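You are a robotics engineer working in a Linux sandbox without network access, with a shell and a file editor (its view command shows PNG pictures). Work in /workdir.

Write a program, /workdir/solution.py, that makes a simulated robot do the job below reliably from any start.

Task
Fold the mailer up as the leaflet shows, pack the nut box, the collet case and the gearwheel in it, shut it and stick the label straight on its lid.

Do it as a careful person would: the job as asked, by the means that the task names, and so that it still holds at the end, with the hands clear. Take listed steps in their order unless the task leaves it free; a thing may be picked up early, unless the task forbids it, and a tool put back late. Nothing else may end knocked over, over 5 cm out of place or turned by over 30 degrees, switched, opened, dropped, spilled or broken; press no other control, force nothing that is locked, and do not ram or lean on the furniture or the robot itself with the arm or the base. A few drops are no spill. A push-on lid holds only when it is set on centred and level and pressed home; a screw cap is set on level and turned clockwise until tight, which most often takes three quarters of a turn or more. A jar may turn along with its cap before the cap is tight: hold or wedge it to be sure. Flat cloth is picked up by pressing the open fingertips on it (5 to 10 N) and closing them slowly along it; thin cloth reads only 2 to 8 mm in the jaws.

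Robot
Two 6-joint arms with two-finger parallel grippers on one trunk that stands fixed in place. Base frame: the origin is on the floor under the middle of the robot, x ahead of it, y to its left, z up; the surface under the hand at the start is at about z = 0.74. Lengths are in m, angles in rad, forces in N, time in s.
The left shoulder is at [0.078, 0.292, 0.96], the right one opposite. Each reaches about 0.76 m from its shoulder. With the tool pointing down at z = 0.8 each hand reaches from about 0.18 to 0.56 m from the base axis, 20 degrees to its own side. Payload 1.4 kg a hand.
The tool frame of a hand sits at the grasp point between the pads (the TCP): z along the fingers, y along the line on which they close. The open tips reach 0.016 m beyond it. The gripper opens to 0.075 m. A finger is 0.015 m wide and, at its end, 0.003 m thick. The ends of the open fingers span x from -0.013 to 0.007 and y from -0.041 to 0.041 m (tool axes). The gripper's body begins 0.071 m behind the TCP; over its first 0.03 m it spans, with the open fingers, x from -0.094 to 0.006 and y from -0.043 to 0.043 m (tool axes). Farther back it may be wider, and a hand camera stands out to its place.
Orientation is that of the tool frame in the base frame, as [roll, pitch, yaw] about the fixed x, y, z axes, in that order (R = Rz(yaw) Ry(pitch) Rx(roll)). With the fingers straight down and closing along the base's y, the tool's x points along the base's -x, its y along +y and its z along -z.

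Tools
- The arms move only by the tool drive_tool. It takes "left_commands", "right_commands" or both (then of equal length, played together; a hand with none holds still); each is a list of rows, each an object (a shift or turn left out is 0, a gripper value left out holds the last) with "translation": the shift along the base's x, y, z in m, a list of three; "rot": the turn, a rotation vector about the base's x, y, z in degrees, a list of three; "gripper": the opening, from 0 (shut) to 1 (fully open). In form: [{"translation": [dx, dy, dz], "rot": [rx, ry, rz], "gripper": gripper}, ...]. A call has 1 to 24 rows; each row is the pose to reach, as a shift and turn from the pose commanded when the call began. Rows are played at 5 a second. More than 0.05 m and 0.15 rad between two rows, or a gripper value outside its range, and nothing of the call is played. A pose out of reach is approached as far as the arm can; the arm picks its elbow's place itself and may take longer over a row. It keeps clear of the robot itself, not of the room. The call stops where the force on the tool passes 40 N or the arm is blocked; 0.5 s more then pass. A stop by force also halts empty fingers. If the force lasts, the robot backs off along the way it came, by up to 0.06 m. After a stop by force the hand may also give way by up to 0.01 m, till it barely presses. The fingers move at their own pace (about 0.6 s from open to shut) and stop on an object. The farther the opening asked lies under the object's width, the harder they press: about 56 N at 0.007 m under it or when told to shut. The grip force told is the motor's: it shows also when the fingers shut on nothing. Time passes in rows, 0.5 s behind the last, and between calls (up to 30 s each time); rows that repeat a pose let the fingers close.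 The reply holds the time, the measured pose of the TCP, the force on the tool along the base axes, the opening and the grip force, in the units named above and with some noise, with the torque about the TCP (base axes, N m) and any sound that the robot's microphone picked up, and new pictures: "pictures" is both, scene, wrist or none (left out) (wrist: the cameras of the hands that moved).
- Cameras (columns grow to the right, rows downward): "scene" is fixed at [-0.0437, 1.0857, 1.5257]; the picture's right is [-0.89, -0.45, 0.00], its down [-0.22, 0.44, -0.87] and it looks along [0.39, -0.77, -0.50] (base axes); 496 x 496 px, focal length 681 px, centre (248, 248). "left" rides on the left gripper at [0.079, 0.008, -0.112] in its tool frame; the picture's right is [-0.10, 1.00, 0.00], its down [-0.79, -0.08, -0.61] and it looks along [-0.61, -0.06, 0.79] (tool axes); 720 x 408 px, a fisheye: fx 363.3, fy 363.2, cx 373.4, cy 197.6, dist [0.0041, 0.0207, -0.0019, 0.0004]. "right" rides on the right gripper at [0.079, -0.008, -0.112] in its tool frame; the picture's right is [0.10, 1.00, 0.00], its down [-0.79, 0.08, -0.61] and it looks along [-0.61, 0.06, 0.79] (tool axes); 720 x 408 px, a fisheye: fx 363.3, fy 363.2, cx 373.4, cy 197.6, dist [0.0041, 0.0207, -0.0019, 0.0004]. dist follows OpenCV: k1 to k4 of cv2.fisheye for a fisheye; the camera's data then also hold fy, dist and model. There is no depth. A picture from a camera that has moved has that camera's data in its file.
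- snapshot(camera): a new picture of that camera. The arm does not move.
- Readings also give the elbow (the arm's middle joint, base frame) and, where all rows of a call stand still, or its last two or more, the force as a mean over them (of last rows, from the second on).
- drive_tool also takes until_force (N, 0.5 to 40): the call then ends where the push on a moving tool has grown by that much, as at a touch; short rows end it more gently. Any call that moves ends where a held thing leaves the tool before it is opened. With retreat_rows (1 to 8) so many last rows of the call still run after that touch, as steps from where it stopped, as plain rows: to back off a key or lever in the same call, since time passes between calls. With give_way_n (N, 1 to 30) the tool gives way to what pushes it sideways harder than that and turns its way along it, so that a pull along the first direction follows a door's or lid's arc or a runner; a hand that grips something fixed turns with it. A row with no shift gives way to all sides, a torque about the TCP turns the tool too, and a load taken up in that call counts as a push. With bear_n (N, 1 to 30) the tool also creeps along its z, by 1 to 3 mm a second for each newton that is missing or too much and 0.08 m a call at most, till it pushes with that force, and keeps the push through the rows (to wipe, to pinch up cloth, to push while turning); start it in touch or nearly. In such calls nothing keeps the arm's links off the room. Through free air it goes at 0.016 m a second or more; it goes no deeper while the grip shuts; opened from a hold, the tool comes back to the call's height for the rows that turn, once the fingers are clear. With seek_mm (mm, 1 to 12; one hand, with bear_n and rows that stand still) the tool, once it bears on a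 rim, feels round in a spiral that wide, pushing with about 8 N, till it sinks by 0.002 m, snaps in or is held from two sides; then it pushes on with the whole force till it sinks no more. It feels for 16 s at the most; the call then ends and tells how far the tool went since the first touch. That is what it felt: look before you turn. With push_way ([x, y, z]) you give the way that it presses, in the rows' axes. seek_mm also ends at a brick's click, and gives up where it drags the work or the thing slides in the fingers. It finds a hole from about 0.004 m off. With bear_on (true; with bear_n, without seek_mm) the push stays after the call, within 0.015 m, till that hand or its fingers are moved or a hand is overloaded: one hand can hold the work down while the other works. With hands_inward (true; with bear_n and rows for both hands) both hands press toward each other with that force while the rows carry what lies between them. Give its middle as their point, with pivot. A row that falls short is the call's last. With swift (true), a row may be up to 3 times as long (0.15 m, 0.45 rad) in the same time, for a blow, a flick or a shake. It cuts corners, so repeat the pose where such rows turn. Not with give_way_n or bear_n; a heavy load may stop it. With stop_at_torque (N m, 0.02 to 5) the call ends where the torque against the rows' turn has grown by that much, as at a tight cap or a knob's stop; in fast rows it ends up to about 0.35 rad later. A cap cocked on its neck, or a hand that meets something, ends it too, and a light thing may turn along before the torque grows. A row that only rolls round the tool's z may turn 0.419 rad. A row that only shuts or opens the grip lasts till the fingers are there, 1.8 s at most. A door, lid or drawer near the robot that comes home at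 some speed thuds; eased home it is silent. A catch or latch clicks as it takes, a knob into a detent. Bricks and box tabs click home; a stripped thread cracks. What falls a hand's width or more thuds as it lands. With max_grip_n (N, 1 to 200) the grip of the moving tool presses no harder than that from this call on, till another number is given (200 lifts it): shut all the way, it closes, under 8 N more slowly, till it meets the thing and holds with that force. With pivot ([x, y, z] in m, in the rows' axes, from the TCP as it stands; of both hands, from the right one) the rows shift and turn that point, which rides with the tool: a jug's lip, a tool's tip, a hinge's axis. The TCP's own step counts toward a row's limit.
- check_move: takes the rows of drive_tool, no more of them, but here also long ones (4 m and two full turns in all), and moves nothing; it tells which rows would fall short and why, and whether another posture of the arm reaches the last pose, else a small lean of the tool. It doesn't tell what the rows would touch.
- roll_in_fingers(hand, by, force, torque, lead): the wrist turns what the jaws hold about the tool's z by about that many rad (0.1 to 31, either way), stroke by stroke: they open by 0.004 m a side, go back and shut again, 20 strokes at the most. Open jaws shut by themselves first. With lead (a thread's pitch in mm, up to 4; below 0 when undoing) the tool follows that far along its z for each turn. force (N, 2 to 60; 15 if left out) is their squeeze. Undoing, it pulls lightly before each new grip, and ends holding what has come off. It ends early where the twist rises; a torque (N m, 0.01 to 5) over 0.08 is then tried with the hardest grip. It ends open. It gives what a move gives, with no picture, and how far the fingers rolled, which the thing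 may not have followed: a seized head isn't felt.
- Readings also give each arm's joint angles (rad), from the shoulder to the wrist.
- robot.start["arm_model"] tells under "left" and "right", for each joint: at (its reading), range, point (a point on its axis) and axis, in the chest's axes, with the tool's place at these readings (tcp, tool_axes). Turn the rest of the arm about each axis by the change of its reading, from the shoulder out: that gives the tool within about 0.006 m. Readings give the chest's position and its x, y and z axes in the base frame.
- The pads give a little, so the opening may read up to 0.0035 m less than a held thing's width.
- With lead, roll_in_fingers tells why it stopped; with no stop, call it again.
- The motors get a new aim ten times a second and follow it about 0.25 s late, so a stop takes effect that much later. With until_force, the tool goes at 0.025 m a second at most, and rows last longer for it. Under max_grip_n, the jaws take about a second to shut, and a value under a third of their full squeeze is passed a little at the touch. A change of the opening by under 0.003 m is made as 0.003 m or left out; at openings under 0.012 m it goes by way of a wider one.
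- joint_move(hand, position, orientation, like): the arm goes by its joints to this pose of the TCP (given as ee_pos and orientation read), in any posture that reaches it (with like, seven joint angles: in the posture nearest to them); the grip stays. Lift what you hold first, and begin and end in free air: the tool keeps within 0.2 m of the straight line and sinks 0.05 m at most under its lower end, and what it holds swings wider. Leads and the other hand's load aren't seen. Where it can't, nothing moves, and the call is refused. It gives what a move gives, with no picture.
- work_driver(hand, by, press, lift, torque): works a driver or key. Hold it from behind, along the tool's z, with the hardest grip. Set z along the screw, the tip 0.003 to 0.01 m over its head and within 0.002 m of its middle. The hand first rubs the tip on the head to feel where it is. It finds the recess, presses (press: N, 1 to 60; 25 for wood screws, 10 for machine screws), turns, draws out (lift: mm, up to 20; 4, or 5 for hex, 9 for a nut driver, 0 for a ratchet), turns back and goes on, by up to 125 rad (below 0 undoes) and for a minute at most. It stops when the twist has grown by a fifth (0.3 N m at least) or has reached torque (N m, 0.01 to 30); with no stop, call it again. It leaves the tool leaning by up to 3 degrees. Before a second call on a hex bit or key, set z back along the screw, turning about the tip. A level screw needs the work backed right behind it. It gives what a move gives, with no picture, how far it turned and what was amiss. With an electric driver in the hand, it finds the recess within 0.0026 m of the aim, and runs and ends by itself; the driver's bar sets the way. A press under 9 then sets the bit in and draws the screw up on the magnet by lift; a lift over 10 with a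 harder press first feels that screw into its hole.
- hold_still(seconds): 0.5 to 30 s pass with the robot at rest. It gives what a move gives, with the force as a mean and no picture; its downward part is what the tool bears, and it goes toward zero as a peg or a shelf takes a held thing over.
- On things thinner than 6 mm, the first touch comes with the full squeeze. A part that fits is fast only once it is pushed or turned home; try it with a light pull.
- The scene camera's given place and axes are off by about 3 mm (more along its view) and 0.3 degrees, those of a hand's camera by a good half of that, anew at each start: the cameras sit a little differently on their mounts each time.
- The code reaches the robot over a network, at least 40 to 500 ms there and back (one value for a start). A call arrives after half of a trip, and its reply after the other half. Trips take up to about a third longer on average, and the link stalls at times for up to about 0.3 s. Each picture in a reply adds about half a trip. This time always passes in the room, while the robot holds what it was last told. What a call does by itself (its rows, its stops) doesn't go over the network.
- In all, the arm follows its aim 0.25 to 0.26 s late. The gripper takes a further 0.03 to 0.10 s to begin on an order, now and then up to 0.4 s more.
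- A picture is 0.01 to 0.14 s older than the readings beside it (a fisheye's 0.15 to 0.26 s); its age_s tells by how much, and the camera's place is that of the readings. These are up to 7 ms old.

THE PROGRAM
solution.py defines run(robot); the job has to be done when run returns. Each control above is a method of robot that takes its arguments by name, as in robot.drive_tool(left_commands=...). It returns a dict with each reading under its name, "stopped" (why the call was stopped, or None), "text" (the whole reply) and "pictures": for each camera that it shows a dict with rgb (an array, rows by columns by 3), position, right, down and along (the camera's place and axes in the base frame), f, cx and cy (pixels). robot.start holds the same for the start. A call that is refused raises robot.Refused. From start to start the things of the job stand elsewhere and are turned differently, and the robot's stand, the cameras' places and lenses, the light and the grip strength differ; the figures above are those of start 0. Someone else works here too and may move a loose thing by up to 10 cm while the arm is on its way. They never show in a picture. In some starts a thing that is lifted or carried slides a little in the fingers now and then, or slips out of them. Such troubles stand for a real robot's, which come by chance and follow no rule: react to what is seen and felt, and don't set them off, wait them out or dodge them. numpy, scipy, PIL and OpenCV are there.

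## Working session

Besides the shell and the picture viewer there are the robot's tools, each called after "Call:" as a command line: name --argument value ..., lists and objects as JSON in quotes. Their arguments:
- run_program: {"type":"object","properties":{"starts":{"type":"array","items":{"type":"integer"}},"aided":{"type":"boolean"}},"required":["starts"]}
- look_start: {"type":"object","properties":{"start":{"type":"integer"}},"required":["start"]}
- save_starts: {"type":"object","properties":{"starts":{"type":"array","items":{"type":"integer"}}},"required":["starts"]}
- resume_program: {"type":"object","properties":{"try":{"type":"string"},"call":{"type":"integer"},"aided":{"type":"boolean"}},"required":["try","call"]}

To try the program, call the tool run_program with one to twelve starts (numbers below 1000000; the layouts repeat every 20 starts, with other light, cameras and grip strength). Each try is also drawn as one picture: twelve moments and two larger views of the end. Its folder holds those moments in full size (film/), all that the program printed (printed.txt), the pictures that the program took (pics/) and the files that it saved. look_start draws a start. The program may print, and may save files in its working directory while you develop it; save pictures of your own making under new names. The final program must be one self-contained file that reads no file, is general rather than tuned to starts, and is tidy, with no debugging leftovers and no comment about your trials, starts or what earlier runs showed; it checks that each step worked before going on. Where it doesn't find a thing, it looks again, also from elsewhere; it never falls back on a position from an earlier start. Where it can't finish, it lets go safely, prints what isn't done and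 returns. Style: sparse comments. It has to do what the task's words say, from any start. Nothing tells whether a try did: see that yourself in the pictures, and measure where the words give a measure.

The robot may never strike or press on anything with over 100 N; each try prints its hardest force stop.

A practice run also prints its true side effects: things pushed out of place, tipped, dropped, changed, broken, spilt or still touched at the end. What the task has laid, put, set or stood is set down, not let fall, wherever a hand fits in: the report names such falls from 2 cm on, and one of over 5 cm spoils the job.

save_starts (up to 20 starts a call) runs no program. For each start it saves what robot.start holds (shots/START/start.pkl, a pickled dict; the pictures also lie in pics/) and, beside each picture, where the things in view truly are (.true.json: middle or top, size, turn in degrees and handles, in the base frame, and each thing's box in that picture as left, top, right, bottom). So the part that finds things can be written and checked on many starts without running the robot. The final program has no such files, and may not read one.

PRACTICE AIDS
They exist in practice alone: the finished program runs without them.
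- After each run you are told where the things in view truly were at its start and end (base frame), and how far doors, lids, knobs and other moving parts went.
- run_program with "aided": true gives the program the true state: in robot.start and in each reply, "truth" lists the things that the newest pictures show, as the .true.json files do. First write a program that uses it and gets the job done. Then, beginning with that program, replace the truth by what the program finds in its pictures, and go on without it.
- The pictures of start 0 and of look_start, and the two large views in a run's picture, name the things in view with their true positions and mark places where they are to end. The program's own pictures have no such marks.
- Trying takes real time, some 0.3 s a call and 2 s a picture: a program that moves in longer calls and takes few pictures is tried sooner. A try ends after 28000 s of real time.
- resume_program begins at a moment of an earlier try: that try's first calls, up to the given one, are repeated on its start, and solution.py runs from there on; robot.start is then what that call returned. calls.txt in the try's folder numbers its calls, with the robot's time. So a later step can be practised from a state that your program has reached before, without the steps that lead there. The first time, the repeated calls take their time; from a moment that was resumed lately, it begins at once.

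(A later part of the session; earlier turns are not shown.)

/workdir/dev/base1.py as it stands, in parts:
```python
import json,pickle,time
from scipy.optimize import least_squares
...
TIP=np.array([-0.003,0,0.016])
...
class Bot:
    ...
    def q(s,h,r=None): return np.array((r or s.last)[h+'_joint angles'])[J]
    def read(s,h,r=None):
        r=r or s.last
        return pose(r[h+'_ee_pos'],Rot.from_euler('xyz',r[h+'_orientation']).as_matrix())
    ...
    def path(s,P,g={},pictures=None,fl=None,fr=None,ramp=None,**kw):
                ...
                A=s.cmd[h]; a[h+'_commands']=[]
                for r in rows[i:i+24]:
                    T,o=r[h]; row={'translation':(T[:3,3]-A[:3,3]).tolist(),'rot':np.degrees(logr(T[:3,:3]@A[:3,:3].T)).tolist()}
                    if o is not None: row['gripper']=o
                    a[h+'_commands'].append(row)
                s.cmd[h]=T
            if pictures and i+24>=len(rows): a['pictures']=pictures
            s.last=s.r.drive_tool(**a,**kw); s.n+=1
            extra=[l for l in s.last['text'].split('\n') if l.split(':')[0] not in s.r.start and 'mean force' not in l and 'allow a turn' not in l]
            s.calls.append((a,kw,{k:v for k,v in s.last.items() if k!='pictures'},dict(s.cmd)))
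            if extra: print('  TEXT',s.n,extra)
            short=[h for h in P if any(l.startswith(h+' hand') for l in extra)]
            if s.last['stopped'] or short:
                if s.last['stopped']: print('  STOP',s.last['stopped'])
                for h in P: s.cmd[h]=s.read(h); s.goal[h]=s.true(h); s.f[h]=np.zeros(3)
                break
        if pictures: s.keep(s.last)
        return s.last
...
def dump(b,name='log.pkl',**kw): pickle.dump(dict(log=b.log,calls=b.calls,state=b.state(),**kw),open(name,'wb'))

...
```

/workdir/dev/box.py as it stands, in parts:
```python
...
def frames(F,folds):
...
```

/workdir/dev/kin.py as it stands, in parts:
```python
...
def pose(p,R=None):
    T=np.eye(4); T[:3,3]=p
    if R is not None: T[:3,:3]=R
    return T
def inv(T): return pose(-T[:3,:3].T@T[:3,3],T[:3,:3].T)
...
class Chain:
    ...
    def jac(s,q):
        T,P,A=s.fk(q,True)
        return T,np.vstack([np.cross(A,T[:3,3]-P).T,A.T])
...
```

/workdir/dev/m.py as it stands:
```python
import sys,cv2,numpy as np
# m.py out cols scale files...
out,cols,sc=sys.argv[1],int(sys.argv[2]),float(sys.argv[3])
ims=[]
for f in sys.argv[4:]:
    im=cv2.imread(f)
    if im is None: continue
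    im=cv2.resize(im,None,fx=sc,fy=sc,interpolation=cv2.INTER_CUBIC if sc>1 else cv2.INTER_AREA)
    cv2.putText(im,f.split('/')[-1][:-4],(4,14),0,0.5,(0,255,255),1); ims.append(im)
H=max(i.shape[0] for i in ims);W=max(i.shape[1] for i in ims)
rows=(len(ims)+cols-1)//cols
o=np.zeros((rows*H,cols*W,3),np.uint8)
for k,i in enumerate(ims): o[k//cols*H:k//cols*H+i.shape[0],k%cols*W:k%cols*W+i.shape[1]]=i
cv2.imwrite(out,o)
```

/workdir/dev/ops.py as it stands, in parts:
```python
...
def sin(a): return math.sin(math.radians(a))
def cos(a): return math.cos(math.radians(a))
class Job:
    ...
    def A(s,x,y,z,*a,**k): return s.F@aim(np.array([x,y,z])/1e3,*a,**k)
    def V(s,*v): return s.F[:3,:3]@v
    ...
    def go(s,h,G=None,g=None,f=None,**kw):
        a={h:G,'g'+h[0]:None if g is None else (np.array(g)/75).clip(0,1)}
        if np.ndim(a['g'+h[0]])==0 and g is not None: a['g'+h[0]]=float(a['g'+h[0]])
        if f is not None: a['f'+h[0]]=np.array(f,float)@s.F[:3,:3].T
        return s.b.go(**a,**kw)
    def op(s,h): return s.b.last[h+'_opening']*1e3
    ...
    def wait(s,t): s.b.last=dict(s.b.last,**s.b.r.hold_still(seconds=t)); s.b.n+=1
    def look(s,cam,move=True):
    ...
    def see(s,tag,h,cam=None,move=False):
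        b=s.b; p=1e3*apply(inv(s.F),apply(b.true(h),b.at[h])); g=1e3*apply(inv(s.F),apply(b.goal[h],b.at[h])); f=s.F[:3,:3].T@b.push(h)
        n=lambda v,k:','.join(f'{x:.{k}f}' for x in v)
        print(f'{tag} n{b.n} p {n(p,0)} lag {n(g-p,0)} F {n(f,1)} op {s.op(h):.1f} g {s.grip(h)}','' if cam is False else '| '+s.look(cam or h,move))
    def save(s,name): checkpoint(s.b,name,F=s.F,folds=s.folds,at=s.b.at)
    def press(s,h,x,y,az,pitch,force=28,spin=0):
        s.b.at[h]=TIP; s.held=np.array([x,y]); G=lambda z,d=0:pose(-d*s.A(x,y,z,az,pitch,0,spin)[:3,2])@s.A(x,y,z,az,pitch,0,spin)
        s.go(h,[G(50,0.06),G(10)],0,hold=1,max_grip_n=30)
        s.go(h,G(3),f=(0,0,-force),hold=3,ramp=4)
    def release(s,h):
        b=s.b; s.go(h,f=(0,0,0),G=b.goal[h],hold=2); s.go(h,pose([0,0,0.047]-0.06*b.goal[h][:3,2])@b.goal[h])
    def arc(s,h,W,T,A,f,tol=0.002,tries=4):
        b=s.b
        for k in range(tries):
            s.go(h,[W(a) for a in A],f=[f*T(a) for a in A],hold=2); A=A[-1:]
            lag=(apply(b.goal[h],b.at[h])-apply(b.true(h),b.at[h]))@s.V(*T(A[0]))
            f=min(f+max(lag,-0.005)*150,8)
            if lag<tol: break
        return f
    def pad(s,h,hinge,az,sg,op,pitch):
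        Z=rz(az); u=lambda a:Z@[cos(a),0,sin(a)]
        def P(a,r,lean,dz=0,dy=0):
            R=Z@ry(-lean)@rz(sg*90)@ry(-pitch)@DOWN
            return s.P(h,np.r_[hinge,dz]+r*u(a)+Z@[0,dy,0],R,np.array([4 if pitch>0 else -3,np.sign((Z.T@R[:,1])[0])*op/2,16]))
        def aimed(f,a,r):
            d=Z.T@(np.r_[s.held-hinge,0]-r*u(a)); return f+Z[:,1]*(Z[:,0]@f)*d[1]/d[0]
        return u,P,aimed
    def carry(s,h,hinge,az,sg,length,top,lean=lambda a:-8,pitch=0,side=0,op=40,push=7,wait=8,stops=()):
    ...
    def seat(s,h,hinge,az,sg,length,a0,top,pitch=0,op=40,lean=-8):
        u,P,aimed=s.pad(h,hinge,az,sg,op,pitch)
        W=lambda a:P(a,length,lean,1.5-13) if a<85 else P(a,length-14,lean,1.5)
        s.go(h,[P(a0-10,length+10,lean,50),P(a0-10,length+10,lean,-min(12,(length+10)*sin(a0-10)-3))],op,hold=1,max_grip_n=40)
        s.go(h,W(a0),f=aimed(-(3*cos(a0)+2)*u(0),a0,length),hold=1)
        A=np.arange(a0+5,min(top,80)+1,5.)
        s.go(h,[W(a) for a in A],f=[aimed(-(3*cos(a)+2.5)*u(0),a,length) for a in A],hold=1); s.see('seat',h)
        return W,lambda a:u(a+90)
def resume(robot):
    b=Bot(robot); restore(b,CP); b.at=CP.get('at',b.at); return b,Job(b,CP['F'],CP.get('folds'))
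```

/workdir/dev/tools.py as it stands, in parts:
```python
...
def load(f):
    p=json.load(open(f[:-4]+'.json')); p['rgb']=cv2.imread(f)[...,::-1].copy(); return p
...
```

```bash
cd /workdir; sed -n 44,49p runs/036_start9/calls.txt | cut -c1-200; ls runs/036_start9/film runs/036_start9/pics | tr '\n' ' '; python3 - <<'E'
import pickle,numpy as np
d=pickle.load(open('runs/036_start9/log.pkl','rb'))
for a,kw,r,cmd in d['calls']:
    if r['stopped']: print(r['text'][:900]); print(len(a['left_commands']),a['left_commands'][7],a['left_commands'][-1])
E
```

```text
44 83.4 s snapshot
45 88.0 s drive_tool
46 90.7 s drive_tool
47 94.5 s drive_tool
48 95.7 s drive_tool
49 96.9 s drive_tool
runs/036_start9/film: 00_28s.png 01_34s.png 02_46s.png 03_52s.png 04_60s.png 05_67s.png 06_80s.png 07_88s.png 08_94s.png 09_100s.png 10_117s.png 11_117s.png  runs/036_start9/pics: 030_right.json 030_right.png 032_right.json 032_right.png 035_right.json 035_right.png 041_right.json 041_right.png 046_right.json 046_right.png 048_right.json 048_right.png 055_right.json 055_right.png 058_right.json 058_right.png 070_right.json 070_right.png 076_right.json 076_right.png clock: 90.7
left_ee_pos: [0.3085, -0.0856, 0.7604]
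left_orientation: [3.131, 0.777, 1.527]
left_wrist_force: [0.2, 0.5, 1.0]
left_moment: [-0.02, 0.0, -0.03]
left_opening: 0.0
left_gripper_force: 29.0
left_joint angles: [0.876, 0.686, 0.0, 2.009, -0.187, 1.087, -0.574]
left_elbow: [0.18, 0.156, 1.164]
right_ee_pos: [0.3172, -0.2508, 0.8711]
right_orientation: [2.955, 0.18, 3.123]
right_wrist_force: [0.4, -0.6, 0.2]
right_moment: [0.0, 0.0, -0.01]
right_opening: 0.0304
right_gripper_force: 0.1
right_joint angles: [0.066, 0.04, 0.0, 2.227, 0.677, 1.4, 0.086]
right_elbow: [0.091, -0.2982, 1.224]
left joints allow a turn about the tool's z of: [1.396, -2.618]
chest position: [0.0001, 0.0, 0.9601]
chest axes: [[1.0, 0.0001, 0.0], [-0.0001, 1.0, 0.0], [0.0, 0.0, 1.0]]
stops so far: 1
stopped in row 8 (left hand): the arm was blocked (hand on something outside); the commanded pose is now the me
8 {'translation': [-0.0812737061703408, 0.13667159574640056, -0.1008700048455522], 'rot': [30.848636229514298, 14.818684720613854, 3.001373246814817]} {'translation': [-0.0812737061703408, 0.13667159574640056, -0.1008700048455522], 'rot': [30.848636229514298, 14.818684720613854, 3.001373246814817]}
```

```bash
cd /workdir; python3 dev/m.py v/a.png 3 0.9 runs/036_start9/film/{07,08,09}_*.png; python3 - <<'E'
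import pickle,numpy as np
d=pickle.load(open('runs/036_start9/log.pkl','rb'))
for a,kw,r,cmd in d['calls'][-16:]:
    print(r['clock'],r['left_ee_pos'],r['left_orientation'],r['left_wrist_force'],np.round(cmd['left'][:3,3],3),r['stopped'] and 1)
E
```

```text
80.3 [0.3013, 0.1985, 0.9471] [3.121, 0.009, 3.122] [-0.3, -0.6, -0.6] [0.302 0.2   0.947] None
81.3 [0.3014, 0.1985, 0.9471] [3.121, 0.009, 3.122] [-0.7, -0.1, -1.0] [0.302 0.2   0.947] None
83.3 [0.3014, 0.1985, 0.9471] [3.121, 0.009, 3.122] [-0.6, 0.1, -0.7] [0.302 0.2   0.947] None
88.0 [0.3111, -0.0862, 0.7647] [3.122, 0.771, 1.525] [-0.2, 0.6, 0.1] [ 0.311 -0.087  0.763] None
90.7 [0.3085, -0.0856, 0.7604] [3.131, 0.777, 1.527] [0.2, 0.5, 1.0] [0.23  0.049 0.662] 1
94.5 [0.3077, -0.0839, 0.7593] [3.136, 0.766, 1.533] [-0.9, 2.1, 2.9] [ 0.308 -0.086  0.76 ] None
95.7 [0.3077, -0.0839, 0.7593] [3.138, 0.766, 1.533] [-0.3, 1.4, 2.7] [ 0.308 -0.086  0.76 ] None
96.9 [0.3077, -0.0839, 0.7593] [3.136, 0.766, 1.533] [-0.7, 1.5, 2.2] [ 0.308 -0.086  0.76 ] None
98.8 [0.3076, -0.0839, 0.7593] [3.138, 0.764, 1.532] [-1.2, 1.7, 3.0] [ 0.308 -0.086  0.76 ] None
99.8 [0.3066, -0.0835, 0.7595] [-3.138, 0.763, 1.536] [-2.1, 3.8, 4.6] [ 0.308 -0.086  0.76 ] None
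101.8 [0.3054, -0.0828, 0.7591] [-3.131, 0.759, 1.539] [-1.0, 2.0, 1.9] [ 0.308 -0.086  0.76 ] None
111.4 [0.3055, -0.0828, 0.759] [-3.131, 0.759, 1.541] [-1.4, 1.7, 4.6] [ 0.308 -0.086  0.76 ] None
113.0 [0.3054, -0.0828, 0.759] [-3.131, 0.759, 1.541] [-0.9, 0.8, 3.2] [ 0.308 -0.086  0.76 ] None
114.2 [0.3054, -0.0829, 0.759] [-3.131, 0.759, 1.541] [-0.5, 2.0, 3.7] [ 0.308 -0.086  0.76 ] None
115.4 [0.3054, -0.0829, 0.759] [-3.131, 0.759, 1.541] [-1.2, 2.6, 4.1] [ 0.309 -0.086  0.76 ] None
116.8 [0.3063, -0.0333, 0.8365] [-3.116, 0.71, 1.562] [-0.3, 0.4, -1.0] [ 0.312 -0.043  0.851] None
```

View /workdir/v/a.png

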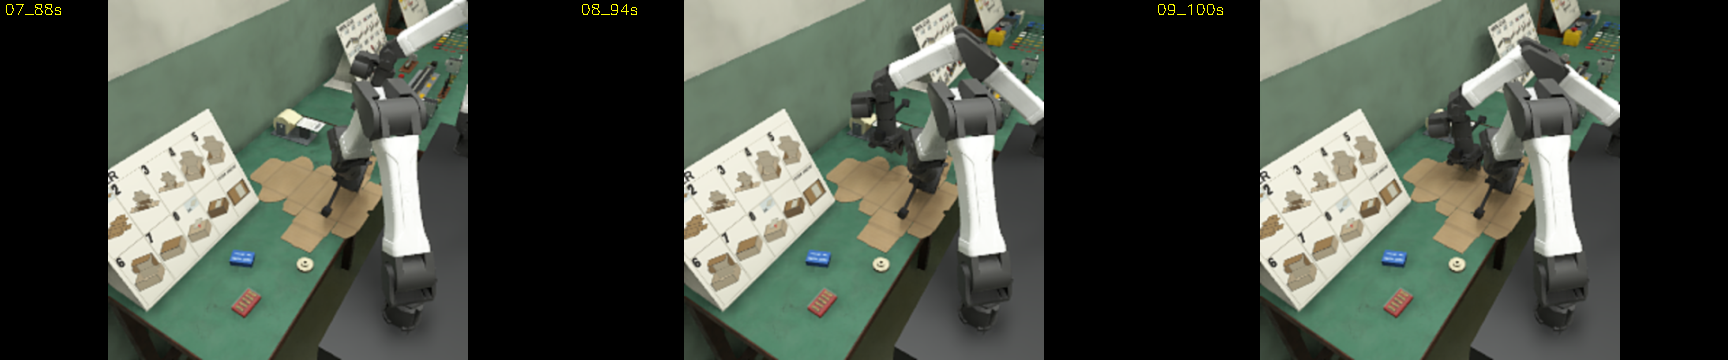

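```bash
cd /workdir/dev
python3 - <<'E'
s=open('base1.py').read()
s=s.replace("and 'allow a turn' not in l]","and 'allow a turn' not in l and 'stops so far' not in l]")
open('base1.py','w').write(s)
s=open('ops.py').read()
s=s.replace("""        s.go(h,G(3),f=(0,0,-force),hold=3,ramp=4)""","""        T,Jm=s.b.ch[h].jac(s.b.q(h)); force=min(force,4.0/np.abs(Jm[2,3:]+np.cross(Jm[3:,3:].T,T[:3,:3]@TIP)[:,2]).max())
        s.go(h,G(3),f=(0,0,-force),hold=3,ramp=4); s.see('hold',h,False)""")
open('ops.py','w').write(s)
E
cat > e8.py <<'E'
def run(robot):
    b,j=resume(robot); h='right'
    j.press('left',-40,-55,-90,33)
    j.carry(h,(51.5,-94),0,1,61.5,56,lambda a:max(-8,a-50),side=-12,op=30,push=6,stops=(11,20,35))
    j.release('left'); j.go(h,j.A(-60,-110,130,90),hold=1); print(j.look(h)); j.save('b')
    j.press('left',15,45,-90,40)
    j.carry(h,(-51.5,-40),180,-1,65,74,lambda a:max(-8,a-66),pitch=20,op=30,stops=(20,50))
    W,T=j.seat(h,(-51.5,-40),180,-1,65,j.folds['front'],80,pitch=20,op=30)
    f=j.arc(h,W,T,[90,105,120,132],3); j.wait(9); j.see(f'f {f:.1f}',h)
    j.go(h,[W(a) for a in(110,86,65)],f=(0,0,0),hold=1); j.go(h,pose([0,0,0.07])@b.goal[h]); j.see('rest',h)
    j.release('left'); print(j.look('left')); j.save('c'); dump(b)
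E
./mk ../runs/036_start9/cp_a.pkl e8.py
```

```text
(no output)
```

Call:
resume_program --try "036_start9" --call 44 --aided true

```text
start 9: the program ran to its end; ended at 175 s after 52 calls; force stops 0; side effects: none; picture: runs/037_start9/film.png
truly, at the start (base frame, m): mailer middle [0.38, -0.086, 0.741], turned -84.0 degrees; nut box middle [0.446, 0.284, 0.748], turned 22.0 degrees; mailer inside top [0.384, -0.085, 0.743], turned -84.0 degrees; collet case middle [0.367, 0.377, 0.748], turned -94.0 degrees; gearwheel middle [0.304, 0.219, 0.748], turned -131.0 degrees; label middle [0.56, -0.28, 0.806], turned -90.0 degrees; mailer left inner wall middle [0.36, 0.1, 0.741], turned to -0.0 degrees (shut 90.0, open 0.0); mailer front wall middle [0.296, -0.095, 0.741], turned to 0.0 degrees (shut 90.0, open 0.0); mailer left wall top middle [0.364, 0.065, 0.741], turned to -0.0 degrees (shut 90.0, open 0.0); mailer left front ear middle [0.287, 0.007, 0.741], turned to -0.0 degrees (shut 90.0, open 0.0); mailer left outer wall middle [0.367, 0.03, 0.741], turned to -0.0 degrees (shut 90.0, open 0.0); mailer right front ear middle [0.308, -0.197, 0.741], turned to -0.0 degrees (shut 90.0, open 0.0); mailer left back ear middle [0.451, 0.025, 0.741], turned to 0.0 degrees (shut 90.0, open 0.0); mailer right outer wall middle [0.392, -0.201, 0.741], turned to -0.0 degrees (shut 90.0, open 0.0); mailer back wall middle [0.463, -0.077, 0.741], turned to -0.0 degrees (shut 90.0, open 0.0); leaflet middle [0.634, 0.293, 0.873], turned -91.0 degrees
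truly, at the end (base frame, m): mailer middle [0.35, -0.042, 0.741], turned -92.0 degrees; nut box middle [0.446, 0.284, 0.748], turned 22.0 degrees; mailer inside top [0.354, -0.042, 0.743], turned -92.0 degrees; collet case middle [0.367, 0.377, 0.748], turned -94.0 degrees; gearwheel middle [0.304, 0.219, 0.748], turned -131.0 degrees; label middle [0.56, -0.28, 0.806], turned -90.0 degrees; mailer left front ear middle [0.295, 0.063, 0.772], turned to 0.1 degrees (shut 90.0, open 0.0); mailer left outer wall middle [0.354, 0.074, 0.742], turned to 0.1 degrees (shut 90.0, open 0.0); mailer front wall middle [0.291, -0.039, 0.773], turned to 76.5 degrees (shut 90.0, open 0.0); mailer right front ear middle [0.287, -0.142, 0.772], turned to 0.0 degrees (shut 90.0, open 0.0); mailer left wall top middle [0.356, 0.11, 0.742], turned to -0.0 degrees (shut 90.0, open 0.0); mailer left back ear middle [0.436, 0.058, 0.742], turned to 0.1 degrees (shut 90.0, open 0.0); mailer left inner wall middle [0.357, 0.145, 0.742], turned to -0.0 degrees (shut 90.0, open 0.0); mailer back wall middle [0.434, -0.045, 0.742], turned to 0.0 degrees (shut 90.0, open 0.0); mailer right outer wall middle [0.346, -0.158, 0.742], turned to 0.0 degrees (shut 90.0, open 0.0); mailer left lid wing middle [0.52, 0.048, 0.742], turned to 0.1 degrees (shut 90.0, open 0.0)
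truly, parts that move: mailer left inner wall turns from 90 (shut) to 0 (open) degrees: -0 at the start, -0 to -0 on the way, -0 at the end; mailer front wall turns from 90 (shut) to 0 (open) degrees: 0 at the start, 0 to 129.4 on the way, 76.5 at the end; mailer left wall top turns from 90 (shut) to 0 (open) degrees: -0 at the start, -0 to -0 on the way, -0 at the end; mailer left front ear turns from 90 (shut) to 0 (open) degrees: -0 at the start, -0 to 0.1 on the way, 0.1 at the end; mailer left outer wall turns from 90 (shut) to 0 (open) degrees: -0 at the start, -0 to 0.1 on the way, 0.1 at the end; mailer right front ear turns from 90 (shut) to 0 (open) degrees: -0 at the start, -0 to -0 on the way, 0 at the end; mailer left back ear turns from 90 (shut) to 0 (open) degrees: 0 at the start, 0 to 0.1 on the way, 0.1 at the end; mailer right outer wall turns from 90 (shut) to 0 (open) degrees: -0 at the start, -0 to 6.1 on the way, 0 at the end
hold n46 p -49,-43,1 lag 9,-12,7 F 0.6,-0.4,-28.3 op 0.0 g 28.6 
contact n50 p 106,-98,-3 lag 7,4,3 F -5.2,1.9,-3.2 op 30.9 g 2.8 
 11 n52 p 106,-98,5 lag 5,4,7 F -5.6,2.2,2.1 op 30.9 g 3.4 | M [0.35, -0.042, 0.742] -2 0 back 5 beR 5 innerR 46
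 20 n54 p 106,-98,10 lag 4,4,11 F -5.8,2.3,2.7 op 30.9 g 2.6 | M [0.35, -0.042, 0.742] -2 0 back 9 beR 10 innerR 46
 35 n56 p 57,-94,24 lag 45,-0,11 F -0.1,0.2,0.9 op 30.4 g 0.1 | M [0.35, -0.042, 0.741] -2 0 innerR 46
SLIPPED
rest n61 p 124,-93,74 lag 3,-1,2 F 0.3,-0.2,0.5 op 30.4 g 0.1 | M [0.35, -0.042, 0.741] -2 0 innerR 46
  TEXT 65 ['right hand out of reach, approached as far as the arm can: row 4 (row 4: the arm would meet the other arm; short by 0.008 m and 0.0 rad)']
M [0.35, -0.042, 0.741] -2 0 innerR 46
CHECKPOINT b 66
hold n68 p 4,55,0 lag 11,-10,8 F 0.3,-0.2,-27.7 op 0.0 g 28.6 
contact n72 p -76,3,26 lag -41,-43,-26 F 3.4,3.5,-7.4 op 30.4 g 0.0 
 20 n74 p -69,6,53 lag -43,-46,-31 F 3.2,3.4,-6.8 op 30.4 g 0.1 | M [0.35, -0.042, 0.741] -2 0 
SLIPPED
rest n79 p -144,-57,64 lag 10,-0,-1 F 1.6,1.2,-4.0 op 30.4 g 0.2 | M [0.35, -0.042, 0.741] -2 0 
seat n83 p -66,-24,63 lag 3,-16,-10 F 4.8,3.3,-5.9 op 30.6 g 0.9 | M [0.35, -0.042, 0.741] -2 0 front 76
f 6.0 n89 p -16,-36,44 lag -1,-4,-5 F 4.4,0.8,-6.3 op 30.6 g 1.0 | M [0.35, -0.042, 0.741] -2 0 front 129
rest n92 p -88,-40,118 lag 9,0,-0 F 1.2,0.7,-1.6 op 30.4 g 0.0 | M [0.35, -0.042, 0.741] -2 0 front 76
M [0.35, -0.042, 0.741] -2 0 front 76
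CHECKPOINT c 96
```

```bash
cd /workdir/dev
python3 - <<'E'
s=open('base1.py').read()
s=s.replace("short=[h for h in P if any(l.startswith(h+' hand') for l in extra)]","short=[h for h in P if any(l.startswith(h+' hand') and str(len(a[h+'_commands'])) in re.findall(r'\\d+',l.split('(')[0]) for l in extra)]")
s=s.replace("import json,pickle,time","import json,pickle,time,re")
open('base1.py','w').write(s)
E
grep -h "out of reach" ../runs/*/printed.txt | cut -c1-220 | sort | uniq | head -8
cat >> ops.py <<'E'
def flick(s,h,hinge,az,sg,length,top,pitch=0,side=0,op=20,push=8,wait=4,lean=-5):
    u,P,aimed=s.pad(h,hinge,az,sg,op,pitch)
    force=lambda a:aimed(-push*u(a)+(2+a/60)*u(a+90),a,length)
    s.go(h,P(0,length+8,lean,50,side),op,f=(0,0,0),hold=2,max_grip_n=40); s.go(h,P(0,length+8,lean,5,side),hold=1)
    s.go(h,P(0,length+7,lean,0,side),f=(0,0,-5),hold=2)
    s.go(h,[P(0,length+3,lean),P(0,length,lean)],f=aimed(-push*u(0),0,length)+[0,0,-5],hold=3,step=0.005); s.see('contact',h,False)
    A=[0,3,7]+list(range(12,top+1,6))
    s.go(h,[P(a,length,lean) for a in A],f=[force(a) for a in A],hold=1); s.see('top',h); a=A[-1]
    s.wait(wait); s.see('held',h,False)
    s.go(h,P(a,length,lean),f=(0,0,0),hold=1)
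    s.go(h,[P(x,length+4+k,lean,0,side*k/4) for k,x in enumerate(np.linspace(a,a*0.4,5))],hold=1); s.see('rest',h,move=True)
def hook(s,h,hinge,az,sg,length,a0,top,op=30):
    u,P,aimed=s.pad(h,hinge,az,sg,op,0); lean=lambda a:max(-8,a-52)
    def W(a,r=length,d=10,dy=0): G=P(a,r,lean(a),0,dy); return pose(d/1e3*G[:3,2])@G
    s.go(h,W(a0,length+7,min(10,length*sin(a0)-1),-8),op,hold=2)
    force=lambda a:aimed(-(2*cos(a)+2.5)*u(lean(a)),a,length)
    s.go(h,W(a0,d=min(10,length*sin(a0))),f=force(a0),hold=2); s.see('seat',h)
    for A in(np.arange(a0+5,50,5.),np.arange(50,76,5.),np.arange(80,top+1,5.)):
        s.go(h,[W(a) for a in A],f=[force(a) for a in A],hold=1); s.see(f' {A[-1]:.0f}',h)
    s.wait(8)
    s.go(h,[W(a,length+2) for a in(top,80,65,50)],f=[(0,0,0)],hold=1); s.go(h,W(42,length+5,5,-3),hold=1); s.see('rest',h)
    s.go(h,W(42,length+5,-15,-3)); s.go(h,pose(s.V(-0.05,-0.04,0.04))@s.b.goal[h],hold=1); s.see('off',h,move=True)
E
cat > e8.py <<'E'
def run(robot):
    b,j=resume(robot); h='right'
    j.press('left',-42,-50,-85,33)
    flick(j,h,(51.5,-92),0,1,61.5,48,side=-12)
    j.save('b')
    if j.folds['back']>7: hook(j,h,(51.5,-92),0,1,61.5,j.folds['back'],60)
    dump(b)
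E
sed -i 's/np.arange(50,76,5.),np.arange(80,top+1,5.)):/np.arange(50,top+1,5.)):/; s/for a in(top,80,65,50)\]/for a in np.linspace(top,top*0.55,4)]/; s/W(42,/W(top*0.45,/g' ops.py
./mk ../runs/036_start9/cp_a.pkl e8.py
```

```text
  TEXT 13 ["right hand out of reach, approached as far as the arm can: row 11 (row 11: the arm would meet the robot's body; short by 0.009 m and 0.087 rad)"]
  TEXT 14 ["right hand out of reach, approached as far as the arm can: row 1 (row 1: the arm would meet the robot's body; short by 0.018 m and 0.105 rad)"]
  TEXT 15 ["right hand out of reach, approached as far as the arm can: row 1 (row 1: the arm would meet the robot's body; short by 0.02 m and 0.105 rad)"]
  TEXT 16 ["right hand out of reach, approached as far as the arm can: row 1 (row 1: the arm would meet the robot's body; short by 0.026 m and 0.105 rad)"]
  TEXT 19 ["right hand out of reach, approached as far as the arm can: row 1 (row 1: the arm would meet the robot's body; short by 0.005 m and 0.0 rad)"]
  TEXT 2 ['left hand out of reach, approached as far as the arm can: row 10 (row 10: joint 4 at its end (1 is at the shoulder); short by 0.006 m and 0.0 rad)']
  TEXT 25 ["right hand out of reach, approached as far as the arm can: row 1 (row 1: the arm would meet the robot's body; short by 0.015 m and 0.0 rad)"]
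  TEXT 26 ["right hand out of reach, approached as far as the arm can: row 1 (row 1: the arm would meet the robot's body; short by 0.019 m and 0.0 rad)"]
```

Call:
resume_program --try "036_start9" --call 44 --aided true

```text
start 9: the program ran to its end; ended at 108 s after 12 calls; force stops 0; side effects: spares box is still touched; picture: runs/038_start9/film.png
truly, at the start (base frame, m): mailer middle [0.38, -0.086, 0.741], turned -84.0 degrees; nut box middle [0.446, 0.284, 0.748], turned 22.0 degrees; mailer inside top [0.384, -0.085, 0.743], turned -84.0 degrees; collet case middle [0.367, 0.377, 0.748], turned -94.0 degrees; gearwheel middle [0.304, 0.219, 0.748], turned -131.0 degrees; label middle [0.56, -0.28, 0.806], turned -90.0 degrees; mailer left inner wall middle [0.36, 0.1, 0.741], turned to -0.0 degrees (shut 90.0, open 0.0); mailer front wall middle [0.296, -0.095, 0.741], turned to 0.0 degrees (shut 90.0, open 0.0); mailer left wall top middle [0.364, 0.065, 0.741], turned to -0.0 degrees (shut 90.0, open 0.0); mailer left front ear middle [0.287, 0.007, 0.741], turned to -0.0 degrees (shut 90.0, open 0.0); mailer left outer wall middle [0.367, 0.03, 0.741], turned to -0.0 degrees (shut 90.0, open 0.0); mailer right front ear middle [0.308, -0.197, 0.741], turned to -0.0 degrees (shut 90.0, open 0.0); mailer left back ear middle [0.451, 0.025, 0.741], turned to 0.0 degrees (shut 90.0, open 0.0); mailer right outer wall middle [0.392, -0.201, 0.741], turned to -0.0 degrees (shut 90.0, open 0.0); mailer back wall middle [0.463, -0.077, 0.741], turned to -0.0 degrees (shut 90.0, open 0.0); leaflet middle [0.634, 0.293, 0.873], turned -91.0 degrees
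truly, at the end (base frame, m): mailer middle [0.35, -0.042, 0.741], turned -92.0 degrees; nut box middle [0.446, 0.284, 0.748], turned 22.0 degrees; mailer inside top [0.354, -0.042, 0.743], turned -92.0 degrees; collet case middle [0.367, 0.377, 0.748], turned -94.0 degrees; gearwheel middle [0.304, 0.219, 0.748], turned -131.0 degrees; label middle [0.56, -0.28, 0.806], turned -90.0 degrees; mailer right back ear middle [0.428, -0.147, 0.742], turned to 0.0 degrees (shut 90.0, open 0.0); mailer front wall middle [0.266, -0.038, 0.742], turned to 0.3 degrees (shut 90.0, open 0.0); mailer right lid wing middle [0.512, -0.144, 0.742], turned to -0.0 degrees (shut 90.0, open 0.0); mailer right front ear middle [0.263, -0.141, 0.742], turned to 0.0 degrees (shut 90.0, open 0.0); mailer right outer wall middle [0.345, -0.157, 0.742], turned to 0.0 degrees (shut 90.0, open 0.0); mailer back wall middle [0.434, -0.045, 0.741], turned to -0.0 degrees (shut 90.0, open 0.0); mailer lid middle [0.516, -0.048, 0.742], turned to 0.0 degrees (shut 90.0, open 0.0); mailer right wall top middle [0.344, -0.193, 0.742], turned to -0.1 degrees (shut 90.0, open 0.0); mailer right inner wall middle [0.343, -0.218, 0.764], turned to 46.5 degrees (shut 90.0, open 0.0); mailer left front ear middle [0.271, 0.064, 0.742], turned to 0.1 degrees (shut 90.0, open 0.0)
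truly, parts that move: mailer left inner wall turns from 90 (shut) to 0 (open) degrees: -0 at the start, -0 to -0 on the way, 0 at the end; mailer front wall turns from 90 (shut) to 0 (open) degrees: 0 at the start, 0 to 0.3 on the way, 0.3 at the end; mailer left wall top turns from 90 (shut) to 0 (open) degrees: -0 at the start, -0 to -0 on the way, 0 at the end; mailer left front ear turns from 90 (shut) to 0 (open) degrees: -0 at the start, -0 to 0.1 on the way, 0.1 at the end; mailer left outer wall turns from 90 (shut) to 0 (open) degrees: -0 at the start, -0 to 0.1 on the way, 0 at the end; mailer right front ear turns from 90 (shut) to 0 (open) degrees: -0 at the start, -0 to -0 on the way, 0 at the end; mailer left back ear turns from 90 (shut) to 0 (open) degrees: 0 at the start, 0 to 0.1 on the way, 0.1 at the end; mailer right outer wall turns from 90 (shut) to 0 (open) degrees: -0 at the start, -0 to -0 on the way, 0 at the end
hold n46 p -51,-37,1 lag 9,-13,7 F 0.6,-0.4,-28.5 op 0.0 g 28.6 
contact n50 p 106,-97,-3 lag 7,5,3 F -7.2,2.7,-4.1 op 20.1 g 2.9 
top n51 p 33,-90,32 lag 60,-2,14 F 0.2,0.3,0.4 op 19.4 g 0.1 | M [0.35, -0.042, 0.741] -2 0 innerR 46
held n53 p 33,-90,32 lag 60,-2,14 F 0.2,0.3,0.4 op 19.4 g 0.1 
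rest n55 p 116,-104,24 lag 1,-0,-1 F 0.3,-0.2,-0.6 op 19.4 g 0.1 | M [0.35, -0.042, 0.741] -2 0 innerR 46
CHECKPOINT b 56
```

```bash
cd /workdir/dev
cat > e8.py <<'E'
def zfold(j,h,G0,top=134,lam=42):
    b=j.b; L0=inv(j.F)@G0
    def W(a):
        l=lam*math.tanh(a/lam*1.1)
        return j.F@frames(np.eye(4),{'back':a,'lid':l-a})['lid']@L0
    T=lambda a:np.array([-sin(a),0,cos(a)])
    for A in([2,5,8,12,16,20],np.arange(25,61,5.),np.arange(65,101,5.),np.arange(105,121,5.)):
        j.go(h,[W(a) for a in A],f=[(1.5+a/70)*T(a) for a in A],hold=1); j.see(f' {A[-1]:.0f}',h)
        if j.op(h)<30: return
    f=j.arc(h,W,T,[125,130,top],3.2); j.see(f'f {f:.1f}',h); j.wait(8); j.see('held',h,'scene')
    j.go(h,[W(a) for a in(125,115,105,95,85)],f=[(0,0,0)],hold=1); j.see('back',h)
    j.go(h,g=75,hold=2); j.go(h,pose(-0.05*b.goal[h][:3,2])@b.goal[h],hold=1); j.see('rest',h,move=True)
def run(robot):
    b,j=resume(robot); h='right'
    j.press('left',-15,50,-90,45)
    G=lambda z:j.A(168,-107,z,99,0)
    b.at[h]=TIP
    j.go(h,[j.A(100,-120,110,90,0),G(60),G(10)],75,hold=2); j.see('over',h)
    j.go(h,G(0),f=(0,0,-5),hold=2); j.see('down',h,False)
    j.go(h,g=0,hold=5,max_grip_n=20); j.see('pinch',h)
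    j.go(h,G(0),f=(0,0,0),hold=1); j.save('p')
    if j.op(h)>30: zfold(j,h,G(0))
    j.save('b'); dump(b)
E
./mk ../runs/036_start9/cp_a.pkl e8.py
```

```text
(no output)
```

Call:
resume_program --try "036_start9" --call 44 --aided true

```text
start 9: the program ran to its end; ended at 102 s after 8 calls; force stops 0; side effects: spares box is still touched; spares box right dust is still touched; picture: runs/039_start9/film.png
truly, at the start (base frame, m): mailer middle [0.38, -0.086, 0.741], turned -84.0 degrees; nut box middle [0.446, 0.284, 0.748], turned 22.0 degrees; mailer inside top [0.384, -0.085, 0.743], turned -84.0 degrees; collet case middle [0.367, 0.377, 0.748], turned -94.0 degrees; gearwheel middle [0.304, 0.219, 0.748], turned -131.0 degrees; label middle [0.56, -0.28, 0.806], turned -90.0 degrees; mailer left inner wall middle [0.36, 0.1, 0.741], turned to -0.0 degrees (shut 90.0, open 0.0); mailer front wall middle [0.296, -0.095, 0.741], turned to 0.0 degrees (shut 90.0, open 0.0); mailer left wall top middle [0.364, 0.065, 0.741], turned to -0.0 degrees (shut 90.0, open 0.0); mailer left front ear middle [0.287, 0.007, 0.741], turned to -0.0 degrees (shut 90.0, open 0.0); mailer left outer wall middle [0.367, 0.03, 0.741], turned to -0.0 degrees (shut 90.0, open 0.0); mailer right front ear middle [0.308, -0.197, 0.741], turned to -0.0 degrees (shut 90.0, open 0.0); mailer left back ear middle [0.451, 0.025, 0.741], turned to 0.0 degrees (shut 90.0, open 0.0); mailer right outer wall middle [0.392, -0.201, 0.741], turned to -0.0 degrees (shut 90.0, open 0.0); mailer back wall middle [0.463, -0.077, 0.741], turned to -0.0 degrees (shut 90.0, open 0.0); leaflet middle [0.634, 0.293, 0.873], turned -91.0 degrees
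truly, at the end (base frame, m): mailer middle [0.352, -0.04, 0.741], turned -90.0 degrees; nut box middle [0.446, 0.284, 0.748], turned 22.0 degrees; mailer inside top [0.356, -0.04, 0.743], turned -90.0 degrees; collet case middle [0.367, 0.377, 0.748], turned -94.0 degrees; gearwheel middle [0.304, 0.219, 0.748], turned -131.0 degrees; label middle [0.56, -0.28, 0.806], turned -90.0 degrees; mailer right lid wing middle [0.517, -0.137, 0.741], turned to -0.0 degrees (shut 90.0, open 0.0); mailer left outer wall middle [0.352, 0.076, 0.742], turned to 0.0 degrees (shut 90.0, open 0.0); mailer left front ear middle [0.27, 0.063, 0.742], turned to 0.1 degrees (shut 90.0, open 0.0); mailer right back ear middle [0.434, -0.143, 0.742], turned to 0.0 degrees (shut 90.0, open 0.0); mailer left wall top middle [0.352, 0.112, 0.742], turned to -0.0 degrees (shut 90.0, open 0.0); mailer front wall middle [0.268, -0.04, 0.742], turned to 0.3 degrees (shut 90.0, open 0.0); mailer left back ear middle [0.435, 0.062, 0.742], turned to 0.1 degrees (shut 90.0, open 0.0); mailer left inner wall middle [0.352, 0.147, 0.742], turned to -0.0 degrees (shut 90.0, open 0.0); mailer back wall middle [0.436, -0.04, 0.742], turned to 0.0 degrees (shut 90.0, open 0.0); mailer lid middle [0.518, -0.041, 0.741], turned to -0.0 degrees (shut 90.0, open 0.0)
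truly, parts that move: mailer left inner wall turns from 90 (shut) to 0 (open) degrees: -0 at the start, -0 to -0 on the way, -0 at the end; mailer front wall turns from 90 (shut) to 0 (open) degrees: 0 at the start, 0 to 0.3 on the way, 0.3 at the end; mailer left wall top turns from 90 (shut) to 0 (open) degrees: -0 at the start, -0 to -0 on the way, -0 at the end; mailer left front ear turns from 90 (shut) to 0 (open) degrees: -0 at the start, -0 to 0.1 on the way, 0.1 at the end; mailer left outer wall turns from 90 (shut) to 0 (open) degrees: -0 at the start, -0 to 0.2 on the way, 0 at the end; mailer right front ear turns from 90 (shut) to 0 (open) degrees: -0 at the start, -0 to -0 on the way, 0 at the end; mailer left back ear turns from 90 (shut) to 0 (open) degrees: 0 at the start, 0 to 0.1 on the way, 0.1 at the end; mailer right outer wall turns from 90 (shut) to 0 (open) degrees: -0 at the start, -0 to -0 on the way, 0 at the end
hold n46 p -26,62,1 lag 11,-12,9 F 0.5,-1.5,-28.9 op 0.0 g 28.6 
over n47 p 167,-106,13 lag 1,-1,-3 F 0.1,-0.2,-0.9 op 75.0 g 0.1 | M [0.35, -0.042, 0.741] -2 0 
down n49 p 164,-106,-4 lag 4,-1,4 F 0.1,0.1,-4.0 op 75.0 g 0.1 
  TEXT 50 ['stopped in row 1 (right hand): the held thing left the tool; the commanded pose is now the measured one']
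  STOP stopped in row 1 (right hand): the held thing left the tool; the commanded pose is now the measured one
pinch n50 p 184,-134,-2 lag 0,0,0 F 0.0,0.0,0.0 op 2.6 g 0.2 | M [0.35, -0.041, 0.741] -2 0 
CHECKPOINT p 52
CHECKPOINT b 52
```

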